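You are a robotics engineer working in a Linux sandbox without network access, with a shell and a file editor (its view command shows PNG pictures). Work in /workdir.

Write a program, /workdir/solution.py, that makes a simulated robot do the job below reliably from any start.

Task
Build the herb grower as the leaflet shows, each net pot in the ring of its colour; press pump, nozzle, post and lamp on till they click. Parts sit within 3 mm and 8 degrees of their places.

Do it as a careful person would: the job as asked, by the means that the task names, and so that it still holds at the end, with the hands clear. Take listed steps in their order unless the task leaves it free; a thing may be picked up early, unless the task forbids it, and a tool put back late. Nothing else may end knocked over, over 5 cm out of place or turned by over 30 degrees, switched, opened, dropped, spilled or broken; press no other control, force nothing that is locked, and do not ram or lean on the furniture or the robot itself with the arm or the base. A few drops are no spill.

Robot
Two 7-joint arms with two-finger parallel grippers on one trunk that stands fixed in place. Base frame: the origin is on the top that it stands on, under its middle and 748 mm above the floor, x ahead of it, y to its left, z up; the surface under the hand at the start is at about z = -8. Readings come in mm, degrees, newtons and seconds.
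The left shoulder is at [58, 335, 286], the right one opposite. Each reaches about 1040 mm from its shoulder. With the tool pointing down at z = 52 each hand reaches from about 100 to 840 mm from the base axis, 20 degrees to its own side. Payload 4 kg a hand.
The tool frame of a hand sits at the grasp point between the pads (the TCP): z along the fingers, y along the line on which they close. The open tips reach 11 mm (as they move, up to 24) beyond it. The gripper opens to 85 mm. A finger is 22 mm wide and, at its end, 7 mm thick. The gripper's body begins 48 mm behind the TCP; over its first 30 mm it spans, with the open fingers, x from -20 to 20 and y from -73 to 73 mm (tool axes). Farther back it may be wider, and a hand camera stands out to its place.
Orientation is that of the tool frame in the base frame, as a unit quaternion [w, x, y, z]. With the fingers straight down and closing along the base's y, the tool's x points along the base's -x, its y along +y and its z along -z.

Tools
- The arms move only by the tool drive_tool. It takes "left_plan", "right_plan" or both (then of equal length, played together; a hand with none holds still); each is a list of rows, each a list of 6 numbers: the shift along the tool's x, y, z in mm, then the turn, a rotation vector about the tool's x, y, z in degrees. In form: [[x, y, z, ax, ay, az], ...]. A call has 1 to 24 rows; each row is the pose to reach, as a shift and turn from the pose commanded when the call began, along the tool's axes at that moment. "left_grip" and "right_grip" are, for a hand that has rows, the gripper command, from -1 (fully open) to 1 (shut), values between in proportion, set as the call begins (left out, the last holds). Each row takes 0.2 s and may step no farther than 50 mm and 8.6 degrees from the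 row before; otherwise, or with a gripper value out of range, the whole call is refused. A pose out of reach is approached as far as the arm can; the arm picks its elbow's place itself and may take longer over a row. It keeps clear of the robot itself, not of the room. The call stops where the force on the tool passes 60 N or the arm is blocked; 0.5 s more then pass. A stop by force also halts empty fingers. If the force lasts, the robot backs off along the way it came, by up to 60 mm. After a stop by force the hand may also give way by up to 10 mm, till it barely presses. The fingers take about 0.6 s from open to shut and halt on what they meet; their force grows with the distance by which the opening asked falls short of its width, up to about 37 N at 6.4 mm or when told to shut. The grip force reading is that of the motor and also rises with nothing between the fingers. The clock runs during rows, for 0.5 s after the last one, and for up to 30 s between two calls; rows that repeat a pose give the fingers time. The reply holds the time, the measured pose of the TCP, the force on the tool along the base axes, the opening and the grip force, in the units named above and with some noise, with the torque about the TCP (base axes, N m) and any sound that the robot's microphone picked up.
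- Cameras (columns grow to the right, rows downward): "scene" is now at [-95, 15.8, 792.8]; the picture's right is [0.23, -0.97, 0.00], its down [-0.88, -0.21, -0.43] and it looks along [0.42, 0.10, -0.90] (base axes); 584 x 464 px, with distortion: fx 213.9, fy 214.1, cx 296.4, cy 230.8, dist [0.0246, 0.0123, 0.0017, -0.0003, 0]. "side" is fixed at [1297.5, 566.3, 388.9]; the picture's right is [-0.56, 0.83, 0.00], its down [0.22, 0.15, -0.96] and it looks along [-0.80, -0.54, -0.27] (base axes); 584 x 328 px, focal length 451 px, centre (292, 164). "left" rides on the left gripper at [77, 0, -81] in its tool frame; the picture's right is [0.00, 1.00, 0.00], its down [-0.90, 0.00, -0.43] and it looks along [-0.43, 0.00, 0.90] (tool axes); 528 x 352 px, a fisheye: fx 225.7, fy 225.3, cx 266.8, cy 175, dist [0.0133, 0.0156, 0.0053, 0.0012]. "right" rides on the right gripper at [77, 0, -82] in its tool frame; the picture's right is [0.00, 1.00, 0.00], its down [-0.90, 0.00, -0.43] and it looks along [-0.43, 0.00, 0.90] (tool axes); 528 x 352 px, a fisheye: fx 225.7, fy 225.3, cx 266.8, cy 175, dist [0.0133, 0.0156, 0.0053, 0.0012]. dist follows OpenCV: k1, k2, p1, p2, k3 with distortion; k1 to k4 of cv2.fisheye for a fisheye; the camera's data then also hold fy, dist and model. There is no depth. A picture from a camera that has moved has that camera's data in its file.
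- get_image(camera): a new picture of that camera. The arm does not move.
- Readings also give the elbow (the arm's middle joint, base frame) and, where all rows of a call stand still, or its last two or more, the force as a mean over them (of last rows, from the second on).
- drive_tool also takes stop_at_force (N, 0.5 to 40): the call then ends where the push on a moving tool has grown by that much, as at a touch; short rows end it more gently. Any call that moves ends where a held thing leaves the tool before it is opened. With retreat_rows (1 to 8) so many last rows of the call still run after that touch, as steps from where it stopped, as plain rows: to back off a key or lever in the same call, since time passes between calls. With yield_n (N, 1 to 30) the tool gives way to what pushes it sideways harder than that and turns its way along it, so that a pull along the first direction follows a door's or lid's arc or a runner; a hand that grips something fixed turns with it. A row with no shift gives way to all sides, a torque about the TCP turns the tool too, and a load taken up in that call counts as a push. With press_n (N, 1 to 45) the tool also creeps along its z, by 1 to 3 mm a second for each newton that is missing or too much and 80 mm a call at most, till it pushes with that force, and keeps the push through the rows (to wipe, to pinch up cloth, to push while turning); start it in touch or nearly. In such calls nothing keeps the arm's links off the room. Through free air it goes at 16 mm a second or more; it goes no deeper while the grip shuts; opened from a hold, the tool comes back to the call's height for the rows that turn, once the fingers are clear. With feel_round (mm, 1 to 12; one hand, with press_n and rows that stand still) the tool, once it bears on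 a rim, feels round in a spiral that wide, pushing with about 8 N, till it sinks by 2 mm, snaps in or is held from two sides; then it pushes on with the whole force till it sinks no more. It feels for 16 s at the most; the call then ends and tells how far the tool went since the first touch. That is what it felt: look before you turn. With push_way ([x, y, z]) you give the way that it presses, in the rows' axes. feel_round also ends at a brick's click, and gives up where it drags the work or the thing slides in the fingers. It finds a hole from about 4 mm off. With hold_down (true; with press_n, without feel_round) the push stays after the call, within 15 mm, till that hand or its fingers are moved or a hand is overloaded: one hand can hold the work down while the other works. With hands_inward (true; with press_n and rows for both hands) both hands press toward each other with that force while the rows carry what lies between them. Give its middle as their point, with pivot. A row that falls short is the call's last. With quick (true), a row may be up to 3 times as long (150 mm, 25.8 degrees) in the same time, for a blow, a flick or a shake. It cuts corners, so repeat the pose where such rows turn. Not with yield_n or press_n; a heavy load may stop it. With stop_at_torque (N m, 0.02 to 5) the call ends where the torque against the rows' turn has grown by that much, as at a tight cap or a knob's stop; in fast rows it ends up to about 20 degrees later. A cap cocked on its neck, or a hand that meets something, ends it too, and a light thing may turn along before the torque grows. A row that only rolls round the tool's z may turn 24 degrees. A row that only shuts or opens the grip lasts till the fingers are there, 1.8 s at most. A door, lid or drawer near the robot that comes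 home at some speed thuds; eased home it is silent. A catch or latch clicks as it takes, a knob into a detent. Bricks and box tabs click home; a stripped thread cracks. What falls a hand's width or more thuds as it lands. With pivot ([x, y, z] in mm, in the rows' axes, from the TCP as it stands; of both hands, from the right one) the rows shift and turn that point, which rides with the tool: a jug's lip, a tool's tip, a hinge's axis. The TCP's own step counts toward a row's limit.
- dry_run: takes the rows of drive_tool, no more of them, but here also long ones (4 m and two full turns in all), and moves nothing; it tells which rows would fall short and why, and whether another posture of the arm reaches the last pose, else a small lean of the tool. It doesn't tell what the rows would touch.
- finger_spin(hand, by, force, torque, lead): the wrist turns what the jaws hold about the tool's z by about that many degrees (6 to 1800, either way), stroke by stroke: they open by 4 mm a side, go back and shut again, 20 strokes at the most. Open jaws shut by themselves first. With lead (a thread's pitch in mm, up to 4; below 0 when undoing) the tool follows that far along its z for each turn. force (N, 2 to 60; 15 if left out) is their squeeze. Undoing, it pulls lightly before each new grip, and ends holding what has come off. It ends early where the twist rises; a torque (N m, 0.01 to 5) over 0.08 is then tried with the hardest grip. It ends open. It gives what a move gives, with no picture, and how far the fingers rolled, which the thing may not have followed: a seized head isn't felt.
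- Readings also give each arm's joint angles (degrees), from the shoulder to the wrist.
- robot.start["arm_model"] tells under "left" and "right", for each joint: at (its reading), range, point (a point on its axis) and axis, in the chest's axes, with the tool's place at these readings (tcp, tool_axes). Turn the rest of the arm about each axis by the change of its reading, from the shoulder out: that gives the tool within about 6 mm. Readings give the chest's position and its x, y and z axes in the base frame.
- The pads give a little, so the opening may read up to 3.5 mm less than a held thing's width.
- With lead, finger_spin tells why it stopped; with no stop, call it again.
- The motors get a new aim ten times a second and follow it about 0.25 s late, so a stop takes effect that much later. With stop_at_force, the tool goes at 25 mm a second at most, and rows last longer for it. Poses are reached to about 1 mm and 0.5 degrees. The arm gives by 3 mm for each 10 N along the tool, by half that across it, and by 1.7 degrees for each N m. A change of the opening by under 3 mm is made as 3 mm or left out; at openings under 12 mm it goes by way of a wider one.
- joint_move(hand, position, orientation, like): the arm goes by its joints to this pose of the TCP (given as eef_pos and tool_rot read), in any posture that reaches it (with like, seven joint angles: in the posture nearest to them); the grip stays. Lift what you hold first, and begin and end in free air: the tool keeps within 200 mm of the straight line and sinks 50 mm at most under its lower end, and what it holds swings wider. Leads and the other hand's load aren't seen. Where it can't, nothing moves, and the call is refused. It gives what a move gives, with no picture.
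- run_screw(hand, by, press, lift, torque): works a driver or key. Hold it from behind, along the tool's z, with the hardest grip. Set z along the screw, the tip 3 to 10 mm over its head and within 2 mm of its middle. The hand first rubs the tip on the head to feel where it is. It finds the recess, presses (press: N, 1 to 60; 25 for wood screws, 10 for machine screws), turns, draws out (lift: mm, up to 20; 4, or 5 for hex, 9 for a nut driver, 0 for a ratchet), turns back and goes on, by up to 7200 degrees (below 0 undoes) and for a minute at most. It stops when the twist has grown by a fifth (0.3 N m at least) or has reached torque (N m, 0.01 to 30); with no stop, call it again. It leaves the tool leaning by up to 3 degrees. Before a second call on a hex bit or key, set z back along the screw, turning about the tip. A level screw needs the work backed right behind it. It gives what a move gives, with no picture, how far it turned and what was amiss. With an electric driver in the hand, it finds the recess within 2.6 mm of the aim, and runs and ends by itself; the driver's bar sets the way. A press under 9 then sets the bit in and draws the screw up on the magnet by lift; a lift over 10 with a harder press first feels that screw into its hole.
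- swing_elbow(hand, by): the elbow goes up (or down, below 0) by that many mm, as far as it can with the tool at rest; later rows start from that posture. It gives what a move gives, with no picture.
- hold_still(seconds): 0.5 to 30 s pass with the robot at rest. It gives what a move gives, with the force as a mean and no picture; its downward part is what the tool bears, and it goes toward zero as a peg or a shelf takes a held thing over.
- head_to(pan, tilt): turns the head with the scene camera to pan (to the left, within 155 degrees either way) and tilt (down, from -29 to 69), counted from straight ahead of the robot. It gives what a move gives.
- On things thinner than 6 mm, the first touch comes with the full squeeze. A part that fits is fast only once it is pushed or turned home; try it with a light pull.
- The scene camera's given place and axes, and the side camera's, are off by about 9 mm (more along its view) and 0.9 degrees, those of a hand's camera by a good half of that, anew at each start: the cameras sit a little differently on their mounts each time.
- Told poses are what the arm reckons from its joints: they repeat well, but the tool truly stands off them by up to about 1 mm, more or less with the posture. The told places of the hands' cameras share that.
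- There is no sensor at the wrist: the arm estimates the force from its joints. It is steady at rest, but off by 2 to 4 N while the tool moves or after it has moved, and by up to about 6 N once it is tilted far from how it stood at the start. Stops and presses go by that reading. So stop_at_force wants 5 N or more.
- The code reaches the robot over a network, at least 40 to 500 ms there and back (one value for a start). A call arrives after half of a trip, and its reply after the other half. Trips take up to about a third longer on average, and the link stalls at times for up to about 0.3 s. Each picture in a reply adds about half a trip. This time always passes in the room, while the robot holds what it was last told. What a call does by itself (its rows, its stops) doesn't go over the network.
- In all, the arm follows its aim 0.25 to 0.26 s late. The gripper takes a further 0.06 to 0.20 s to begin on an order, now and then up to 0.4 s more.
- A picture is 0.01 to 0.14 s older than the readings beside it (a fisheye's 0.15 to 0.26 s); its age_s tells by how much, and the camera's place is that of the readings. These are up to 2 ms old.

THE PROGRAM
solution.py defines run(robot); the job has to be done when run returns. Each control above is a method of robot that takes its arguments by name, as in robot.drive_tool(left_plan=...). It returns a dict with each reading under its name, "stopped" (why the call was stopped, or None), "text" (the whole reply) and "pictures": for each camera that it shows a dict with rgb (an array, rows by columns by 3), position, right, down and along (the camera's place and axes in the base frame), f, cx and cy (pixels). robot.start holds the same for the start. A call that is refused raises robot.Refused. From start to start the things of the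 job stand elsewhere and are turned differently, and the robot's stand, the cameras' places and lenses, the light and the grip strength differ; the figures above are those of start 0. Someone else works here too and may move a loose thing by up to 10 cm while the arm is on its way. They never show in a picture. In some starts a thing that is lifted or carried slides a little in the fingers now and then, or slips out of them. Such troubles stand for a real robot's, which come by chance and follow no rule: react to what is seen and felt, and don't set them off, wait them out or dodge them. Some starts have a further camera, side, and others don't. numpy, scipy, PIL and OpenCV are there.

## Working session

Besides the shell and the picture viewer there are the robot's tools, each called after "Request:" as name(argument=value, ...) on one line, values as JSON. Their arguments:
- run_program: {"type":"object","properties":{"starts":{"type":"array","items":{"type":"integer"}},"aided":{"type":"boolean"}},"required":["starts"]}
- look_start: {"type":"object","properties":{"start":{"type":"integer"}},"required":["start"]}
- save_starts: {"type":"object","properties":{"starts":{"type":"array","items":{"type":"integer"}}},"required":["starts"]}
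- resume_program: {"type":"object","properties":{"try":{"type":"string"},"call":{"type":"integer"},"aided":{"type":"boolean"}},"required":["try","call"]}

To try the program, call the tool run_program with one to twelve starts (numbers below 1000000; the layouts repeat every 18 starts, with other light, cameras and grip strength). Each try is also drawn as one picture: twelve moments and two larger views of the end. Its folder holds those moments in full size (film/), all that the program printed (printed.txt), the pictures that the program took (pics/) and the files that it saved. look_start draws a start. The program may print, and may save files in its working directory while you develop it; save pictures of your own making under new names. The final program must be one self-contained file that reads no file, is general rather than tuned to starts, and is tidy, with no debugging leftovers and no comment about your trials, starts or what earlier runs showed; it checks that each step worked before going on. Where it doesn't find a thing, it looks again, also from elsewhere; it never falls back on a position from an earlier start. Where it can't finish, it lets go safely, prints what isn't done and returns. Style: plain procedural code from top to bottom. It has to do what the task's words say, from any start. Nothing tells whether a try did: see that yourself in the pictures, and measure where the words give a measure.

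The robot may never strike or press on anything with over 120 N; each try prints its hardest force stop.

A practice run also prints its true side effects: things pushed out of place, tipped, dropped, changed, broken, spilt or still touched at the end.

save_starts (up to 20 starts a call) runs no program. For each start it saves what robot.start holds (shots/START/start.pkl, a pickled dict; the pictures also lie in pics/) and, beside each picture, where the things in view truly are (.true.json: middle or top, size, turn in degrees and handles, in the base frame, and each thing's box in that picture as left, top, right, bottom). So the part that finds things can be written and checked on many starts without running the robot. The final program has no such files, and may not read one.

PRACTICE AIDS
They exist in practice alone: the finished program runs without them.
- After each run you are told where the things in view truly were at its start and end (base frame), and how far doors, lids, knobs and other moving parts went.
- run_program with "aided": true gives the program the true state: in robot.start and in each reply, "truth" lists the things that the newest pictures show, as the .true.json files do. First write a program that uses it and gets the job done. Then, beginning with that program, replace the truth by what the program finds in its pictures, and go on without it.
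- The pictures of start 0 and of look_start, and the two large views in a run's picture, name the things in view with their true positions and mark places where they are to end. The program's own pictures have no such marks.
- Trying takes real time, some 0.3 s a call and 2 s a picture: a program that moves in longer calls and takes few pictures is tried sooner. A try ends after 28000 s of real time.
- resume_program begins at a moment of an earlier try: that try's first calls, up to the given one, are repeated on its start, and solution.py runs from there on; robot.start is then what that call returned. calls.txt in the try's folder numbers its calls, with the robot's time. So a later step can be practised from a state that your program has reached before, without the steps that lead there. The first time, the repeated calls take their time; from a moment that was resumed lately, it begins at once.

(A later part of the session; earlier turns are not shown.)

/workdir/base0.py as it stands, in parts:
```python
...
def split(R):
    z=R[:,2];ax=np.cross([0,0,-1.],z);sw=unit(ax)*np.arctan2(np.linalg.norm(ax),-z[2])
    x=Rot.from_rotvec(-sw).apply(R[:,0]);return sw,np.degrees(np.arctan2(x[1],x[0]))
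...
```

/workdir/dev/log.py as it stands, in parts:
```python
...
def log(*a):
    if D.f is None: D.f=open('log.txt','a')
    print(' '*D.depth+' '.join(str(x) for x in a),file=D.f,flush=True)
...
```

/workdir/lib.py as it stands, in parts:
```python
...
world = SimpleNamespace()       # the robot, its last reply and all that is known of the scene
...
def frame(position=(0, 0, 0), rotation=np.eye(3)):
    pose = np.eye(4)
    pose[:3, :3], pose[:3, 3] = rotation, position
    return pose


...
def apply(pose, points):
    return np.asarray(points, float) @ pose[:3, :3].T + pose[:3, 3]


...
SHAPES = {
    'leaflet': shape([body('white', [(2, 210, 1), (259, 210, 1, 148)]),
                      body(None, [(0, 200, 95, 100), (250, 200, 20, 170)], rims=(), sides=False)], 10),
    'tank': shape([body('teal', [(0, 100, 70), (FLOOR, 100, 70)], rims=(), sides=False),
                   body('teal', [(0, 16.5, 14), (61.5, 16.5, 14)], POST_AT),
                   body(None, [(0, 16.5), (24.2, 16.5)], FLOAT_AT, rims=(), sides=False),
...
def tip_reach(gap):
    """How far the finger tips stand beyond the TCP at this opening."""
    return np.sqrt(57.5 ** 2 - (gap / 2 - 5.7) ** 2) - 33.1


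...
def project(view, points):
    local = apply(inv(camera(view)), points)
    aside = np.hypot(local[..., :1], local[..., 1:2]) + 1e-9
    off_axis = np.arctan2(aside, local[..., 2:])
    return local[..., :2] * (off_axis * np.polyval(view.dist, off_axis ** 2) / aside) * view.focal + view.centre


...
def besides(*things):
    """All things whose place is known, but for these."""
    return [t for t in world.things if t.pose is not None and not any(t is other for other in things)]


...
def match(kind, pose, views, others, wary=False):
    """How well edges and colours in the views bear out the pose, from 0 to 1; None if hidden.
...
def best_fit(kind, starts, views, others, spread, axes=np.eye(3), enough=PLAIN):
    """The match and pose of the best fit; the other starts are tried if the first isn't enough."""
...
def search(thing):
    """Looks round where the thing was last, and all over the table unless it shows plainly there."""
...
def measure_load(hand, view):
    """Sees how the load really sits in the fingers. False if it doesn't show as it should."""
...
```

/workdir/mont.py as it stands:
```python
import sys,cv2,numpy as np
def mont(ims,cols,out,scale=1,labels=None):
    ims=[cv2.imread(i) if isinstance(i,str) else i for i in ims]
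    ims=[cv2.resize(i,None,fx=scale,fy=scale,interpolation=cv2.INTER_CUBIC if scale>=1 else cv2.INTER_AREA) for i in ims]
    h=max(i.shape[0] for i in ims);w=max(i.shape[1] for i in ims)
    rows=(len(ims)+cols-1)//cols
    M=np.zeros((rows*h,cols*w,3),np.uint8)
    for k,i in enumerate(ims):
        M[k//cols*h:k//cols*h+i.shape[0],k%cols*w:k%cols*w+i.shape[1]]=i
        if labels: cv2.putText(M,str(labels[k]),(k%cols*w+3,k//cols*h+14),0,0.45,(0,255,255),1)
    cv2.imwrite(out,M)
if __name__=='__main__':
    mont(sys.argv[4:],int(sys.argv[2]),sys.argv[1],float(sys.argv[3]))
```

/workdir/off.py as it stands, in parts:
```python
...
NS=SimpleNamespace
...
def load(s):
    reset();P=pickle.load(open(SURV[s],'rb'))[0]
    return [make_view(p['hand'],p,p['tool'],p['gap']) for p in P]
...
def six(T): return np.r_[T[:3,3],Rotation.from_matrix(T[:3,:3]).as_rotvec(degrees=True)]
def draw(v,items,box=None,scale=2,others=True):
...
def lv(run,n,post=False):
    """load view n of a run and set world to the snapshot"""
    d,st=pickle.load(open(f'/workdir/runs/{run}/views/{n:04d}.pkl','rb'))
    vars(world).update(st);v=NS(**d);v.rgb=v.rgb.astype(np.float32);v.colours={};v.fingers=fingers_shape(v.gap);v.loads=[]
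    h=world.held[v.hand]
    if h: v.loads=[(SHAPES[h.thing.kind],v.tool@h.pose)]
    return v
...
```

View /workdir/v/a.png

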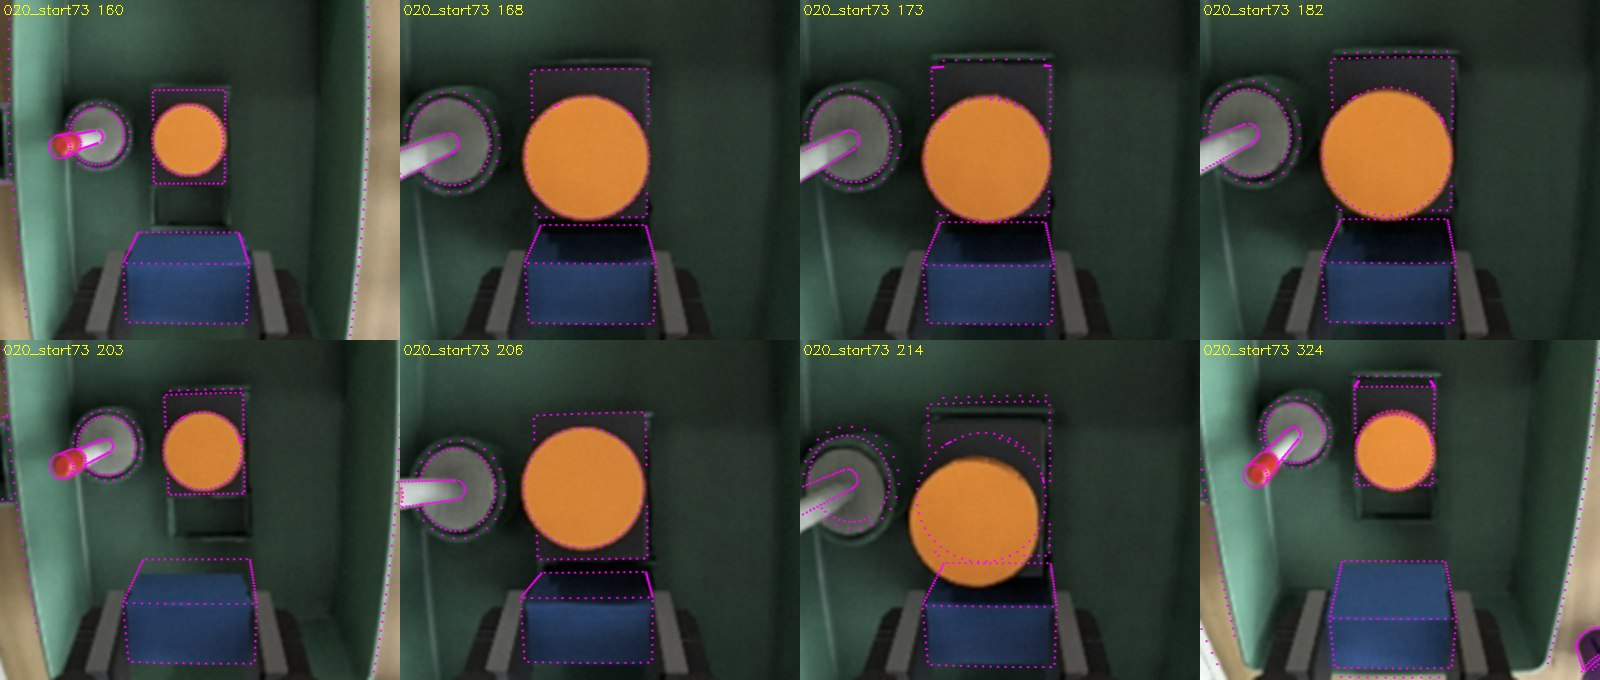

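```bash
cd /workdir && cat > t24.py <<'E'
from off import *
import re,lib,collections
# second sightings: how far does measure_load move the load from the first sighting?
rows=collections.defaultdict(list)
for f in sorted(glob.glob('runs/01[6-9]*/log.txt')+glob.glob('runs/02*/log.txt')):
    run=f.split('/')[1];k=0
    for l in open(f):
        if l.startswith('>put'): k=0
        m=re.search(r'view (\d+) ',l)
        if m: n=int(m[1])
        m=re.match(r'=====  ?(.*) call',l)
        if m: kind=m[1].split()[-1]
        m=re.match(r'\s*<measure_load \w+ \S+ (\S+) .* d \[(.*?)\] rot \[(.*?)\]',l)
        if m:
            k+=1
            if k<=2 and m[1]!='None': rows[kind,k,run[:3]>='020'].append((run,n,float(m[1]),np.array(m[2].split(),float),np.array(m[3].split(),float)))
pickle.dump(rows,open('data/loads.pkl','wb'))
for key in sorted(rows):
    r=rows[key];d=np.array([x[3] for x in r]);t=np.array([x[4] for x in r])
    print(key,len(r),'score',np.percentile([x[2] for x in r],[10,50]),'dx',np.percentile(d[:,0],[5,50,95]).round(1),'dz',np.percentile(d[:,2],[5,50,95]).round(1),'ry',np.percentile(t[:,1],[5,50,95]).round(1))
E
python t24.py
```

```text
('cap', 1, False) 18 score [0.72 0.81] dx [-0.7 -0.   0.3] dz [-0.1  0.2  0.6] ry [-0.7  0.5  1. ]
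('cap', 1, True) 12 score [0.8  0.87] dx [-0.7 -0.   0.5] dz [-0.2  0.4  0.9] ry [0.2 0.6 0.9]
('cap', 2, False) 18 score [0.69 0.81] dx [-0.5  0.1  0.4] dz [-0.3 -0.1  0.2] ry [-0.2  0.2  0.8]
('cap', 2, True) 12 score [0.81 0.86] dx [-0.3  0.   0.4] dz [-0.4 -0.   0.2] ry [-0.1  0.4  0.8]
('deck', 1, False) 20 score [0.72 0.75] dx [-0.2  0.1  0.9] dz [-1.9 -0.8  0.5] ry [-0.4 -0.   0.3]
('deck', 1, True) 12 score [0.73 0.76] dx [-0.2  0.6  1. ] dz [-1.5 -1.  -0.5] ry [-0.3 -0.1  0.1]
('deck', 2, False) 20 score [0.74 0.76] dx [-0.3  0.   0.4] dz [-0.6 -0.2  0.1] ry [-0.1 -0.   0.1]
('deck', 2, True) 12 score [0.75 0.78] dx [-0.3  0.2  0.8] dz [-0.6 -0.1  0.2] ry [-0.1  0.   0.1]
('dome', 1, False) 63 score [0.63 0.76] dx [-0.4  0.3  1.2] dz [-0.6  0.1  1. ] ry [-3.2 -1.8  0.1]
('dome', 1, True) 48 score [0.65 0.76] dx [-0.2  0.4  1.1] dz [-0.8 -0.   0.5] ry [-2.7 -1.8 -0.1]
('dome', 2, False) 63 score [0.72 0.82] dx [-0.4  0.   0.5] dz [-0.6 -0.1  0.4] ry [-2.5 -1.2  0.4]
('dome', 2, True) 48 score [0.73 0.81] dx [-0.3  0.1  0.6] dz [-0.5 -0.1  0.3] ry [-2.  -1.2 -0.2]
('filter', 1, False) 27 score [0.53 0.83] dx [-1.  -0.3  1.4] dz [-0.7  0.   1.4] ry [-1.6 -0.8  1.4]
('filter', 1, True) 17 score [0.63 0.85] dx [-1.7 -0.3  0.6] dz [-1.3 -0.2  0.8] ry [-10.2  -0.6  -0. ]
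('filter', 2, False) 26 score [0.62 0.73] dx [-0.8 -0.2  0.6] dz [-0.5  0.2  0.8] ry [-6.4  0.1  1.6]
('filter', 2, True) 17 score [0.74 0.8 ] dx [-2.2 -0.1  2.2] dz [-0.8  0.2  2.6] ry [-1.6  0.1  6.1]
('float', 1, False) 17 score [0.67 0.76] dx [-0.5 -0.2  0.2] dz [-0.3  0.1  0.2] ry [-1.1  0.6  1.3]
('float', 1, True) 12 score [0.71 0.74] dx [-0.5 -0.3  0.3] dz [-0.2  0.   0.3] ry [-0.4  0.7  1.4]
('float', 2, False) 17 score [0.7  0.76] dx [-1.   0.   0.4] dz [-1.3  0.   0.3] ry [-1.1  0.3  1.6]
('float', 2, True) 12 score [0.74 0.79] dx [-0.3  0.   0.4] dz [-0.3  0.   0.3] ry [-0.1  0.   0.4]
('lamp', 1, False) 15 score [0.78 0.83] dx [-0.5 -0.3  0.2] dz [-1.1  0.   2.5] ry [-0.4  0.4  1.3]
('lamp', 1, True) 13 score [0.78 0.84] dx [-0.4 -0.2  0.3] dz [-0.5  0.2  2.1] ry [-0.8  0.3  0.5]
('lamp', 2, False) 14 score [0.79 0.82] dx [-0.5 -0.1  0.3] dz [-0.3  0.   0.4] ry [-0.1  0.   0.1]
('lamp', 2, True) 13 score [0.78 0.84] dx [-0.3 -0.2  0.2] dz [-0.4  0.   0.3] ry [-0.2  0.   0.2]
('nozzle', 1, False) 20 score [0.76 0.81] dx [-0.3  0.6  0.9] dz [-0.9 -0.2  0.5] ry [-1.2  0.8  1.6]
('nozzle', 1, True) 12 score [0.79 0.8 ] dx [-0.   0.4  0.8] dz [-0.6 -0.2  0.1] ry [0.  1.  1.3]
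('nozzle', 2, False) 18 score [0.74 0.81] dx [-0.3  0.2  0.6] dz [-0.7 -0.4  0.1] ry [-0.4 -0.1  0.1]
('nozzle', 2, True) 12 score [0.78 0.81] dx [-0.3  0.2  0.3] dz [-0.7 -0.6 -0.4] ry [-0.2 -0.   0.2]
('pellet', 1, False) 64 score [0.74 0.82] dx [-1.9 -0.4  0.2] dz [0.  0.6 1.3] ry [-0.4  0.9  1.8]
('pellet', 1, True) 48 score [0.79 0.84] dx [-0.9 -0.4 -0.1] dz [0.3 0.5 0.8] ry [-0.1  0.6  1.2]
('pellet', 2, False) 62 score [0.74 0.81] dx [-0.9 -0.2  0.2] dz [0.  0.5 0.8] ry [-0.1  0.3  1.3]
('pellet', 2, True) 48 score [0.81 0.85] dx [-0.9 -0.4 -0.1] dz [0.2 0.5 0.8] ry [0.  0.4 1.1]
('post', 1, False) 28 score [0.63 0.78] dx [-1.  -0.2  0.8] dz [-0.3  0.2  0.8] ry [-0.3  0.1  0.5]
('post', 1, True) 24 score [0.7  0.81] dx [-1.4 -0.3  0.6] dz [-0.2  0.7  1.4] ry [-0.2  0.2  0.9]
('post', 2, False) 27 score [0.64 0.76] dx [-0.8  0.   0.6] dz [-0.3  0.2  0.7] ry [-0.3  0.   0.2]
('post', 2, True) 24 score [0.67 0.77] dx [-0.6 -0.2  0.5] dz [-0.3  0.4  0.7] ry [-0.3 -0.   0.5]
('pot', 1, False) 59 score [0.72 0.77] dx [-0.2  0.5  1.1] dz [-1.1 -0.4  0.4] ry [-0.2  0.5  0.9]
('pot', 1, True) 50 score [0.73 0.77] dx [-0.1  0.4  1.1] dz [-0.8 -0.4  0.1] ry [0.1 0.5 1.1]
('pot', 2, False) 57 score [0.73 0.77] dx [-0.2  0.1  0.6] dz [-0.6 -0.2  0.2] ry [-0.   0.1  0.2]
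('pot', 2, True) 50 score [0.72 0.78] dx [-0.2  0.2  0.6] dz [-0.7 -0.3  0.2] ry [-0.1  0.1  0.3]
('pump', 1, False) 43 score [0.55 0.7 ] dx [-1.  -0.1  1.1] dz [-1.   0.1  1.5] ry [-1.3  0.6  1.6]
('pump', 1, True) 19 score [0.67 0.74] dx [-0.8 -0.1  0.9] dz [-0.7 -0.1  3.9] ry [-0.8  0.9  5. ]
('pump', 2, False) 43 score [0.42 0.7 ] dx [-0.6  0.   0.8] dz [-0.6  0.   0.4] ry [-1.2  0.   0.8]
('pump', 2, True) 19 score [0.62 0.69] dx [-0.6  0.   0.3] dz [-0.6  0.   0.6] ry [-3.  -0.1  0.4]
```

```bash
cd /workdir && cat > t25.py <<'E'
from off import *
import lib
rows=pickle.load(open('data/loads.pkl','rb'))
big=[(k[0],k[1],*x) for k,r in rows.items() for x in r if (norm(x[3])>2.6 or abs(x[4][1])>4) and x[0][:3]>='017']
ims=[];L=[]
for kind,k,run,n,s,d,r in sorted(big,key=lambda b:b[:4]):
    v=lv(run,n);h=world.held[v.hand];bare=NS(**{**vars(v),'loads':[]});p0=v.tool@h.pose
    loose=1 if SHAPES[h.thing.kind].large else 2
    s0,_=best_fit(h.thing.kind,[p0],[bare],besides(),np.array([1.5,.6,1.2,.4*loose,loose,.5]),v.tool[:3,:3])
    measure_load(v.hand,v);p1=v.tool@h.pose;s1=match(h.thing.kind,p1,[bare],besides())
    pad=frame((0,0,tip_reach(h.width)-8));m=inv(pad)@inv(v.tool)@p1@inv(p0)@v.tool@pad
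    print(kind,k,run[:3]+'_'+run[9:],n,'s0 %.2f s1 %.2f'%(s0 or 0,s1 or 0),'at pad',(v.tool[:3,:3]@m[:3,3]).round(1),'ry %.0f'%six(m)[4])
    if kind in('filter','pump'):
        c=project(v,apply(p1,SHAPES[h.thing.kind].centre)).astype(int);ims.append(draw(v,v.loads,(c[0]-55,c[1]-50,c[0]+55,c[1]+45),1.8));L.append(f'{run[:3]}_{run[9:]} {n}')
mont(ims,8,'v/a.png',1,L)
E
python t25.py
```

```text
dome 1 017_25 766 s0 0.70 s1 0.90 at pad [ 0.3 -0.2 -4.3] ry -0
dome 1 017_25 1026 s0 0.74 s1 0.89 at pad [-0.2 -0.1 -4.8] ry -0
dome 1 017_28 381 s0 0.67 s1 0.76 at pad [ 0.1 -1.  -0.8] ry -9
dome 1 017_28 399 s0 0.68 s1 0.76 at pad [-1.2 -1.1 -3.1] ry -2
dome 1 018_49 393 s0 0.60 s1 0.65 at pad [ 0.6  0.9 -0. ] ry -8
dome 1 019_2 1062 s0 0.55 s1 0.61 at pad [ 0.4 -1.  -0.1] ry -9
dome 1 020_80 410 s0 0.39 s1 0.78 at pad [ 0.6  0.5 -4.3] ry -1
dome 2 017_28 384 s0 0.68 s1 0.68 at pad [ 0.5 -0.3 -0.5] ry -0
filter 1 019_1 396 s0 0.60 s1 0.69 at pad [1.7 0.6 4.3] ry 1
filter 1 020_73 203 s0 0.43 s1 0.62 at pad [-1.6 -0.7  1. ] ry -10
filter 1 020_73 255 s0 0.48 s1 0.58 at pad [-0.3  0.2  1. ] ry -7
filter 1 020_73 303 s0 0.56 s1 0.63 at pad [-0.3 -1.1  0.9] ry -10
filter 1 020_73 324 s0 0.64 s1 0.75 at pad [0.8 1.2 3.5] ry -2
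filter 2 019_1 399 s0 0.65 s1 0.73 at pad [ 0.7  0.7 -0.4] ry -7
filter 2 020_73 163 s0 0.71 s1 0.80 at pad [1.6 1.3 3.9] ry 4
filter 2 020_73 206 s0 0.62 s1 0.78 at pad [ 1.4  0.3 -0.2] ry 9
filter 2 020_73 258 s0 0.82 s1 0.82 at pad [0.7 0.1 0. ] ry 5
filter 2 020_73 306 s0 0.53 s1 0.59 at pad [ -0.1  -4.  -11.9] ry 5
float 2 017_29 148 s0 0.74 s1 0.74 at pad [-0.1 -0.6  0.4] ry 0
lamp 1 019_9 815 s0 0.69 s1 0.77 at pad [-0.2 -0.4 -3. ] ry -1
lamp 1 020_82 494 s0 0.44 s1 0.75 at pad [-0.3  0.6 -2.7] ry -2
nozzle 1 019_1 190 s0 0.63 s1 0.70 at pad [1.6 0.1 3.3] ry 1
nozzle 1 019_32 134 s0 0.75 s1 0.90 at pad [-1.   0.5 -3.3] ry -6
pellet 1 017_28 325 s0 0.78 s1 0.78 at pad [-0.7 -0.  -1. ] ry 1
pellet 1 019_2 451 s0 0.74 s1 0.82 at pad [ 1.6 -2.3 -3. ] ry 1
pellet 2 020_82 302 s0 0.71 s1 0.79 at pad [-1.8  0.9 -3.8] ry 1
post 1 020_77 418 s0 0.64 s1 0.71 at pad [ 0.3 -0.9 -2.1] ry 1
pump 1 017_28 45 s0 0.48 s1 0.61 at pad [ -1.6  -1.5 -11.9] ry -1
pump 1 018_49 93 s0 0.76 s1 0.76 at pad [ 0.4 -0.1 -0.9] ry -4
pump 1 020_73 46 s0 0.23 s1 0.55 at pad [ 0.3 -1.2 -4.1] ry -8
pump 1 020_80 48 s0 0.74 s1 0.79 at pad [ 0.6 -2.4 -3.6] ry 7
pump 1 020_82 48 s0 0.66 s1 0.66 at pad [-0.5 -1.7  0.9] ry 5
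pump 2 018_43 53 s0 0.71 s1 0.78 at pad [0.2 1.2 0.3] ry 6
pump 2 020_82 51 s0 0.61 s1 0.75 at pad [-0.2 -1.4 -1.2] ry -4
```

View /workdir/v/a.png

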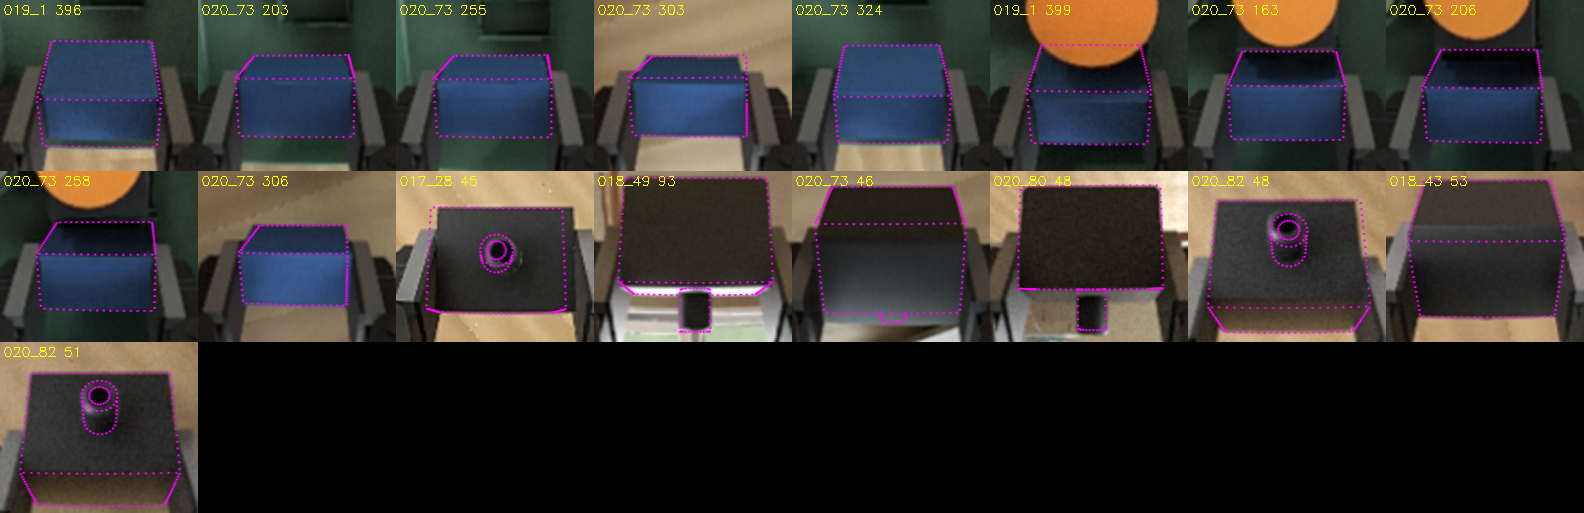

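```bash
cd /workdir && wc -l src/*.py && cat src/g_skills.py
```

```text
   86 src/a_geometry.py
  158 src/b_models.py
  123 src/c_motion.py
  223 src/d_edges.py
  328 src/e_find.py
  233 src/f_plan.py
  401 src/g_skills.py
  122 src/h_main.py
 1674 total
# ---------------------------------------------------------------- going and looking

SURVEY = {      # x, y, yaw and tilt of the tool for a look at the whole table
    'right': [(470, -230, 135, 5), (560, -280, 75, 15), (430, -200, -10, 25), (540, -60, -55, 20),
              (660, -120, 0, 20), (630, 90, 25, 20), (480, 120, 90, 30)],
    'left': [(470, 370, -135, 5), (480, 470, -80, 15), (690, 430, -45, 25), (400, 400, 10, 25),
             (700, 240, 0, 25), (540, 200, 55, 20), (630, 50, -25, 20), (480, 20, -90, 30)]}


def at_height(pose, z):
    return raised(pose, z - pose[2, 3])


def travel(hand, target, gap=None):
    """Goes up and over everything to the target, or to the lowest safe place above it.

    The other arm makes way first.
    """
    for other in set(SIDES) - world.parked - {hand}:
        park(other)
    if twisted(hand):
        untwist(hand)
    start = tool_pose(hand)
    rows = [start] + glide(hand, start, at_height(target, start[2, 3]), 38)
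    heights = safe_heights(hand, rows, max(gap or 0, opening(hand)))
    heights[-1] = max(heights[-1], target[2, 3])
    numbers = np.arange(len(rows))
    heights = np.maximum(heights, start[2, 3] - 25 * numbers)
    heights = (heights - 25 * (abs(numbers[:, None] - numbers) - 1).clip(0)).max(1)
    heights = np.minimum(np.maximum.accumulate(heights), np.maximum.accumulate(heights[::-1])[::-1])
    rows = [at_height(row, z) for row, z in zip(rows, heights)]
    world.parked.discard(hand)
    if heights[0] > start[2, 3] + 3 and not move(hand, rows[0], step=30):
        return False
    arrived = drive(hand, rows[1:] + rows[-1:], gap) and alike(tool_pose(hand), rows[-1], 9)
    if not arrived and not dropped(hand):
        world.failures[hand].append(target)
        if alike(tool_pose(hand), rows[0], 5):      # stuck where it stood
            untwist(hand)
    lift_elbow(hand)
    return arrived


def parking(hand):
    return pointing((400, 540 * SIDES[hand], 330), -50 * SIDES[hand])


def untwist(hand):
    """Takes the arm by its joints to a plain posture over its parking place."""
    height = 400 if world.held[hand] else 340
    move(hand, at_height(tool_pose(hand), height))
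    goal = at_height(parking(hand), height)
    orientation = np.roll(Rotation.from_matrix(goal[:3, :3]).as_quat(), 1)
    with suppress(world.robot.Refused):
        note(world.robot.joint_move(hand=hand, position=goal[:3, 3].tolist(), orientation=orientation.tolist(),
                                    like=[-32, 15, 0, 90, 0, 75, 82]))


def park(hand):
    for _ in range(2):
        if hand in world.parked or travel(hand, parking(hand)):
            break
        holding(hand)
    world.parked.add(hand)


def survey_views():
    views = []
    for hand, stops in SURVEY.items():
        for x, y, yaw, tilt in stops:
            travel(hand, pointing((x, y, 300), yaw, tilt), None if holding(hand) else 85)
            views.append(take_view(hand))
    return views


def views_round(point, distance=270):
    """Pictures of a point from up to four sides, by the hand that gets round it best."""
    choices = []
    for hand in SIDES:
        poses = np.array([pointing(point, yaw, tilt) @ frame((0.43 * distance - 77, 0, 81 - 0.9 * distance))
                          for yaw, tilt in grid(range(0, 360, 20), (0, 15, 30))])
        poses[:, 2, 3] = np.maximum(poses[:, 2, 3], safe_heights(hand, poses, 85))
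        poses = poses[strain(hand, poses) < 0.9]
        eyes, chosen = (poses @ (77, 0, -81, 1))[:, :2], []
        spacing = norm(eyes - point[:2], axis=1)
        while len(chosen) < 4 and spacing.max(initial=0) > 45:
            chosen.append(spacing.argmax())
            spacing = norm(eyes[:, None] - eyes[chosen], axis=2).min(1)
        merit = len(chosen) - 0.5 * (hand in world.parked) - 2 * bool(world.held[hand])
        choices.append((merit, hand, sorted(poses[chosen], key=lambda pose: posture(hand, pose).roll)))
    _, hand, poses = max(choices, key=lambda choice: choice[0])
    views = []
    for pose in poses:
        travel(hand, pose, None if holding(hand) else 85)
        views.append(take_view(hand))
    return views


def exposed(thing):
    """Whether a part that is built in just rests in its seat, with nothing put over it."""
    stack = [seat for seat in world.steps if seat.done and seat.base is grower()
             and np.array_equal(seat.pose[:2, 3], thing.seat.pose[:2, 3])]
    return thing.kind not in PRESS_ON and bool(stack) and stack[-1] is thing.seat


def review(views):
    """Brings the places of all things up to date with the views, and looks for lost ones."""
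    for large in (True, False):
        for thing in besides():
            centre = middle(thing) if thing.pose is not None else None
            if centre is None or SHAPES[thing.kind].large != large or (thing.seat and not exposed(thing)):
                continue
            near = [view for view in nearest_views(views, centre, 5) if norm(camera(view)[:3, 3] - centre) < 450]
            if len(near) > 1 and not (sits_right(thing, thing.seat, near) if thing.seat else track(thing, near) > SEEN):
                if thing.seat:
                    thing.seat.done, thing.seat = False, None
                set_pose(thing, None)
        find([thing.kind for thing in lost() if SHAPES[thing.kind].large == large], views, upset=True)
        named('leaflet').pose = named('leaflet').last_pose      # it stays in the way, seen or not


def look_round(thing):
    """Finds the thing anew in views round its last place, and returns these."""
    x, y, _ = apply(thing.last_pose, SHAPES[thing.kind].centre)
    views = views_round(np.array([x, y, world.table + 35]))
    if thing is not grower() and not thing.seat:
        set_pose(thing, None)
    review(views)
    return views


def search(thing):
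    """Looks round where the thing was last, and all over the table unless it shows plainly there."""
    views = look_round(thing)
    if thing.pose is None or (thing.mark < 0.5 and not SHAPES[thing.kind].large):
        likeliest = thing.last_pose
        set_pose(thing, None)
        review(views + survey_views())
        views = look_round(thing)
        if thing.pose is None:
            thing.last_pose = likeliest
    return views


def survey():
    """Finds the table and the parts, and how the hand cameras really sit."""
    for hand in SIDES:
        move(hand, at_height(tool_pose(hand), 330))
    views = survey_views()
    calibrate_by_fingers(views)
    kinds = [thing.kind for thing in world.things]
    for _ in range(6):
        before = dict(world.mount)
        for thing in world.things:
            thing.pose = None
        find(['tank', 'deck', 'lamp'], views)
        calibrate(views, besides(), (6, 6, 4, 4, 3, 3, 2))
        if all(alike(before[hand], world.mount[hand], 0.8) for hand in SIDES):
            break
    find(['leaflet'], views)
    find(kinds, views)
    calibrate(views, besides(named('leaflet')), (3, 2, 2))
    labels, _ = ndimage.label(ndimage.binary_opening(overhead(views, world.table)['wood'] > 0.7, iterations=3))
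    cells = np.argwhere(labels == np.bincount(labels[labels > 0], minlength=2).argmax())
    world.table_top = cv2.fillConvexPoly(np.zeros(labels.shape, np.uint8), cv2.convexHull(cells[:, ::-1]), 1) > 0
    world.table_top[MAP_X < 190] = False        # there the robot itself stands


def unchanged(thing, view):
    """Measures a thing and its neighbours again. False if one of them has been moved."""
    same = True
    for other in [thing] + [t for t in besides(thing) if not t.seat]:
        before, model = middle(other), SHAPES[other.kind]
        if norm(before - middle(thing)) < model.radius + 100:
            if newly_missed(other, track(other, [view]), SEEN if other is thing else FAINT):
                search(other)
                return False
            same &= norm(before - middle(other)) < (10 if model.large else 5)
    return same


def newly_missed(thing, score, least):
    """Whether a thing fails to show, though it did the last time that it was looked for."""
    before, thing.missed = thing.missed, score < least
    return thing.missed and (not before or score < 0.12)


def sits_right(thing, seat, views):
    """Whether the views show the part in its seat, and not just near it."""
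    goal, others = place(seat), besides(thing)
    snug, _ = best_fit(thing.kind, [goal], views, others, np.array([1, 1, 0.3, 0.3, 0.3, 1]))
    starts = [raised(goal @ tilt, 5) for tilt in [frame()] + [turn(a, t) for a in 'xy' for t in (-15, 15)]]
    loose, _ = best_fit(thing.kind, starts, views, others, np.array([3, 3, 0.3, 1, 1, 1]), enough=1)
    return snug is None or snug > max(0.3, (loose or 0) - 0.1)


# ---------------------------------------------------------------- taking and putting

SQUEEZES = {'filter': 4, 'pot': 4.5, 'pellet': 4, 'dome': 4}       # the rest get the full grip
PEEKS = {'deck': (-40, 0, -50), 'lamp': (0, 40, 0)}     # from where the load doesn't hide the seat
RIMS = {        # how far over its seat a part is held up if it misses the opening
    'pump': 8, 'nozzle': 13, 'float': 21, 'filter': 8, 'deck': 20, 'pot': 32, 'pellet': 38,
    'dome': 18, 'cap': 8, 'post': 33, 'lamp': 17}


def lower(hand, z, step=5, limit=9):
    """Goes straight down to z and stops at a touch. Returns how far the TCP stayed above it."""
    start = tool_pose(hand)
    end = at_height(start, z)
    drive(hand, glide(hand, start, end, step) + [end], stop_at_force=limit)
    return tool_pose(hand)[2, 3] - z


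def rise(hand):
    pose = tool_pose(hand)
    return move(hand, at_height(pose, max(safe_heights(hand, [pose], opening(hand))[0], pose[2, 3] + 30)), step=25)


def dropped(hand):
    return bool(world.held[hand]) and opening(hand) < world.held[hand].empty + 0.8


def holding(hand):
    """Whether the hand still has its load. One that has slipped out is left to come to rest."""
    held = world.held[hand]
    if held:
        held.thing.last_pose = tool_pose(hand) @ held.pose
    if dropped(hand):
        world.held[hand] = None
        note(world.robot.hold_still(seconds=3))
    return bool(world.held[hand])


def take(plan):
    """Looks at the thing again, grips it and lifts it. True if it is then in the hand."""
    thing, hand = plan.thing, plan.hand
    if not travel(hand, raised(thing.pose @ plan.grip, 55), 85) or not unchanged(thing, take_view(hand)):
        return False
    grasp = thing.pose @ plan.grip
    there = move_exactly(hand, at_height(grasp, tool_pose(hand)[2, 3] - 5), plan.take_gap)
    there = there and lower(hand, grasp[2, 3]) < 2
    if there and track(thing, [take_view(hand)]) > FAINT and alike(grasp, thing.pose @ plan.grip, 12):
        empty = max(0, plan.width - SQUEEZES.get(family(thing.kind), 9))
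        set_fingers(hand, empty)
        if max(plan.width - 3.6, empty + 0.8) < opening(hand) < plan.width + 2.5:
            world.held[hand] = SimpleNamespace(thing=thing, hand=hand, width=plan.width, empty=empty, misses=0,
                                               pose=inv(tool_pose(hand)) @ thing.pose)
            thing.pose, thing.missed = None, False
            rise(hand)
            return holding(hand)
        set_fingers(hand, plan.take_gap)
    world.failures[hand].append(grasp)
    rise(hand)
    search(thing)
    return False


def drag(plan):
    """Sets the shut finger tips lightly on the thing and draws it along."""
    hand, touch = plan.hand, plan.touch
    world.failures[hand].append(touch)
    if travel(hand, raised(touch, 40), 0) and move_exactly(hand, raised(touch, 15)):
        if lower(hand, touch[2, 3] - 8, 2.5, 6) < 12:
            press(hand, touch[2, 3] - 10, 5, keep=True)
            move(hand, frame(plan.shift) @ tool_pose(hand), step=4)
            drive(hand, 2 * [raised(tool_pose(hand), 15)])
    rise(hand)
    search(plan.thing)


def measure_load(hand, view):
    """Sees how the load really sits in the fingers. False if it doesn't show as it should."""
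    held, model = world.held[hand], SHAPES[world.held[hand].thing.kind]
    bare = SimpleNamespace(**{**vars(view), 'loads': []})
    pad = view.tool @ frame((0, 0, tip_reach(held.width) - 8))
    starts = [raised(pad @ turn('y', tilt) @ inv(pad) @ view.tool @ held.pose, -slide)
              for slide in (0, 4, 8, 13, -4) for tilt in (0, -8, 8)]
    loose = 1 if model.large else 2
    spread = np.array([1.5, 0.6, 1.2, 0.4 * loose, loose, 0.5])
    score, pose = best_fit(held.thing.kind, starts, [bare], besides(), spread, view.tool[:3, :3], 0.75)
    if (score or 0) > SEEN:
        held.pose = inv(view.tool) @ pose
        view.loads = [(model, pose)]
    return score is None or score > FAINT


def aim(plan):
    """Where the tool has to be for its load to be at the plan's end."""
    return destination(plan) @ inv(world.held[plan.hand].pose)


def sight(plan, earlier=()):
    """Measures the load and its seat in a new view. None if the plan no longer holds."""
    if not holding(plan.hand):
        return None
    view, before = take_view(plan.hand), aim(plan)
    if not measure_load(plan.hand, view) and plan.seat:
        return None
    if plan.seat and newly_missed(plan.seat.base, see_base(plan.seat, [view, *earlier]), FAINT if earlier else SEEN):
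        rise(plan.hand)
        search(grower())
        return None
    return view if apart(before, aim(plan)) < 25 and angle(before[:3, 2], aim(plan)[:3, 2]) < 12 else None


def see_base(seat, views):
    return track(seat.base, views, (1.5, 1.5, 0.2, 0, 0, 0.3) if seat.kind == 'lamp' else (3, 3, 0.7, 0, 0, 2))


def press(hand, deepest, limit, guided=-np.inf, keep=False):
    """Pushes down in steps, giving way sideways, till it clicks or the force reaches the limit.

    Below the height guided the part is in its opening, and the push may be as hard as the
    grip can pass on. The push is taken back at the end, unless it is to be kept.
    """
    clicks, rest, lead = world.clicks, force(hand), np.zeros(3)
    for _ in range(30):
        now, push = tool_pose(hand), force(hand)[2]
        if world.clicks > clicks or push > (30 if now[2, 3] < guided else limit) or now[2, 3] < deepest:
            break
        step = np.r_[0.1 * (force(hand) - rest)[:2], -3 if push < 42 else -2]
        if not drive(hand, 2 * [frame(step) @ now]):
            return
        lead += (tool_pose(hand) - now)[:3, 3] - step
    if lead[2] > 3 and not keep:
        now = tool_pose(hand)
        drive(hand, glide(hand, now, frame(lead - UP) @ now, 8))


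def press_with_tips(thing, hand):
    """Presses a part that stands in its seat from above, with the finger tips."""
    height, gap = PRESS_ON[thing.kind]
    target = plumb(frame(apply(thing.pose, (0, 0, height + tip_reach(gap))), tool_pose(hand)[:3, :3]))
    move_exactly(hand, raised(target, 30), gap)
    if lower(hand, target[2, 3] - 2, 2.5, 7) < 15:
        press(hand, target[2, 3] - 4, 51)
    move(hand, raised(target, 45), step=20)


def set_in(plan, end):
    """Lowers the load from just over the opening into its seat, by touch. True if it is in."""
    hand, kind, z = plan.hand, plan.thing.kind, end[2, 3]
    rim = RIMS[family(kind)]
    if not move_exactly(hand, raised(end, rim + 4)):
        return False
    short = lower(hand, z - 2, 2.5, 7) - 2
    if short > rim + 2.5 or not holding(hand):
        return False
    if kind in PRESS_ON:
        if world.clicks < plan.seat.clicks:
            press(hand, z - 4, 22, z + rim - 3)
        return world.clicks >= plan.seat.clicks or tool_pose(hand)[2, 3] < z + rim - 4
    if short > 2.5:
        press(hand, z + 1.5, 11)
    return tool_pose(hand)[2, 3] < z + 4.2


def put(plan):
    """Carries the load to the plan's end, sets it down there and lets go. True if it got there."""
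    thing, hand, seat = plan.thing, plan.hand, plan.seat
    rim = RIMS[family(thing.kind)] if seat else 12
    peeks, above = seat and thing.kind in PEEKS, raised(aim(plan), rim + 22)
    arrived = travel(hand, plumb(above) @ frame(PEEKS[thing.kind]) if peeks else above)
    first = sight(plan)
    if not first or not arrived:
        return False
    move(hand, at_height(aim(plan), tool_pose(hand)[2, 3]))
    for nudge in [(0, 0, 0), (0, 0, 0), (1.5, 0, 0), (-1.5, 0, 0), (0, 1.5, 0), (0, -1.5, 0)]:
        if holding(hand):
            move(hand, raised(aim(plan), rim + 8), step=20)
        if not sight(plan, [first] if peeks else []):
            return False
        if not seat:
            move(hand, raised(aim(plan), rim + 4))
            lower(hand, aim(plan)[2, 3] - 2.5, 2.5, 6)
        if (not seat or set_in(plan, frame(nudge) @ aim(plan))) and holding(hand):
            set_fingers(hand, plan.end_gap)
            world.held[hand] = None
            set_pose(thing, place(seat) if seat else plan.end)
            rise(hand)
            return True
    rise(hand)
    look_round(grower())
    return False


def set_down(hand):
    """Lets go of the load just as it hangs, low over a free part of the table."""
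    held = world.held[hand]
    thing, pose = held.thing, tool_pose(hand) @ held.pose
    ends = [resting(thing.kind, turn('z', yaw) @ frame(rotation=pose[:3, :3]), spot, world.table) @ inv(held.pose)
            for spot in free_spots(thing, height_map(besides()), parking(hand)[:3, 3]) for yaw in range(0, 360, 30)]
    end = min(ends, key=lambda end: strain(hand, end), default=at_height(tool_pose(hand), world.table))
    travel(hand, raised(end, 40))
    lower(hand, end[2, 3] - 3, 5, 6)
    holding(hand)
    set_fingers(hand, held.width + 20)
    world.held[hand] = None
    rise(hand)
```

```bash
cd /workdir && cat t25.py && cat t24.py && cat mk.py && cat ed.py
```

```text
from off import *
import lib
rows=pickle.load(open('data/loads.pkl','rb'))
big=[(k[0],k[1],*x) for k,r in rows.items() for x in r if (norm(x[3])>2.6 or abs(x[4][1])>4) and x[0][:3]>='017']
ims=[];L=[]
for kind,k,run,n,s,d,r in sorted(big,key=lambda b:b[:4]):
    v=lv(run,n);h=world.held[v.hand];bare=NS(**{**vars(v),'loads':[]});p0=v.tool@h.pose
    loose=1 if SHAPES[h.thing.kind].large else 2
    s0,_=best_fit(h.thing.kind,[p0],[bare],besides(),np.array([1.5,.6,1.2,.4*loose,loose,.5]),v.tool[:3,:3])
    measure_load(v.hand,v);p1=v.tool@h.pose;s1=match(h.thing.kind,p1,[bare],besides())
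    pad=frame((0,0,tip_reach(h.width)-8));m=inv(pad)@inv(v.tool)@p1@inv(p0)@v.tool@pad
    print(kind,k,run[:3]+'_'+run[9:],n,'s0 %.2f s1 %.2f'%(s0 or 0,s1 or 0),'at pad',(v.tool[:3,:3]@m[:3,3]).round(1),'ry %.0f'%six(m)[4])
    if kind in('filter','pump'):
        c=project(v,apply(p1,SHAPES[h.thing.kind].centre)).astype(int);ims.append(draw(v,v.loads,(c[0]-55,c[1]-50,c[0]+55,c[1]+45),1.8));L.append(f'{run[:3]}_{run[9:]} {n}')
mont(ims,8,'v/a.png',1,L)
from off import *
import re,lib,collections
# second sightings: how far does measure_load move the load from the first sighting?
rows=collections.defaultdict(list)
for f in sorted(glob.glob('runs/01[6-9]*/log.txt')+glob.glob('runs/02*/log.txt')):
    run=f.split('/')[1];k=0
    for l in open(f):
        if l.startswith('>put'): k=0
        m=re.search(r'view (\d+) ',l)
        if m: n=int(m[1])
        m=re.match(r'=====  ?(.*) call',l)
        if m: kind=m[1].split()[-1]
        m=re.match(r'\s*<measure_load \w+ \S+ (\S+) .* d \[(.*?)\] rot \[(.*?)\]',l)
        if m:
            k+=1
            if k<=2 and m[1]!='None': rows[kind,k,run[:3]>='020'].append((run,n,float(m[1]),np.array(m[2].split(),float),np.array(m[3].split(),float)))
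pickle.dump(rows,open('data/loads.pkl','wb'))
for key in sorted(rows):
    r=rows[key];d=np.array([x[3] for x in r]);t=np.array([x[4] for x in r])
    print(key,len(r),'score',np.percentile([x[2] for x in r],[10,50]),'dx',np.percentile(d[:,0],[5,50,95]).round(1),'dz',np.percentile(d[:,2],[5,50,95]).round(1),'ry',np.percentile(t[:,1],[5,50,95]).round(1))
import sys,glob
# mk.py [piece-letters|all] [dev files...]
which=sys.argv[1] if len(sys.argv)>1 else 'all'
fs=[f for f in sorted(glob.glob('/workdir/src/*.py')) if which=='all' or f.split('/')[-1][0] in which]
src=''.join(open(f).read() for f in fs).rstrip('\n')+'\n'
open('/workdir/sol.py','w').write(src)
for f in sys.argv[2:]: src+='\n\n'+open('/workdir/dev/'+f+'.py').read()
open('/workdir/solution.py','w').write(src)
compile(src,'solution.py','exec')
import glob
def rep(a,b,n=1):
    hit=[f for f in glob.glob('/workdir/src/*.py') if a in open(f).read()]
    assert len(hit)==1,(hit,a[:60]);s=open(hit[0]).read();assert n==0 or s.count(a)==n,(s.count(a),a[:60]);open(hit[0],'w').write(s.replace(a,b))
def fn(name,new):
    import re
    hit=[f for f in glob.glob('/workdir/src/*.py') if '\ndef %s('%name in open(f).read()];assert len(hit)==1,(name,hit)
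    s=open(hit[0]).read();i=s.index('\ndef %s('%name)+1;j=s.find('\n\n\n',i);j=len(s) if j<0 else j+3
    open(hit[0],'w').write(s[:i]+(new.strip('\n')+'\n\n\n' if new.strip() else '')+s[j:])
```

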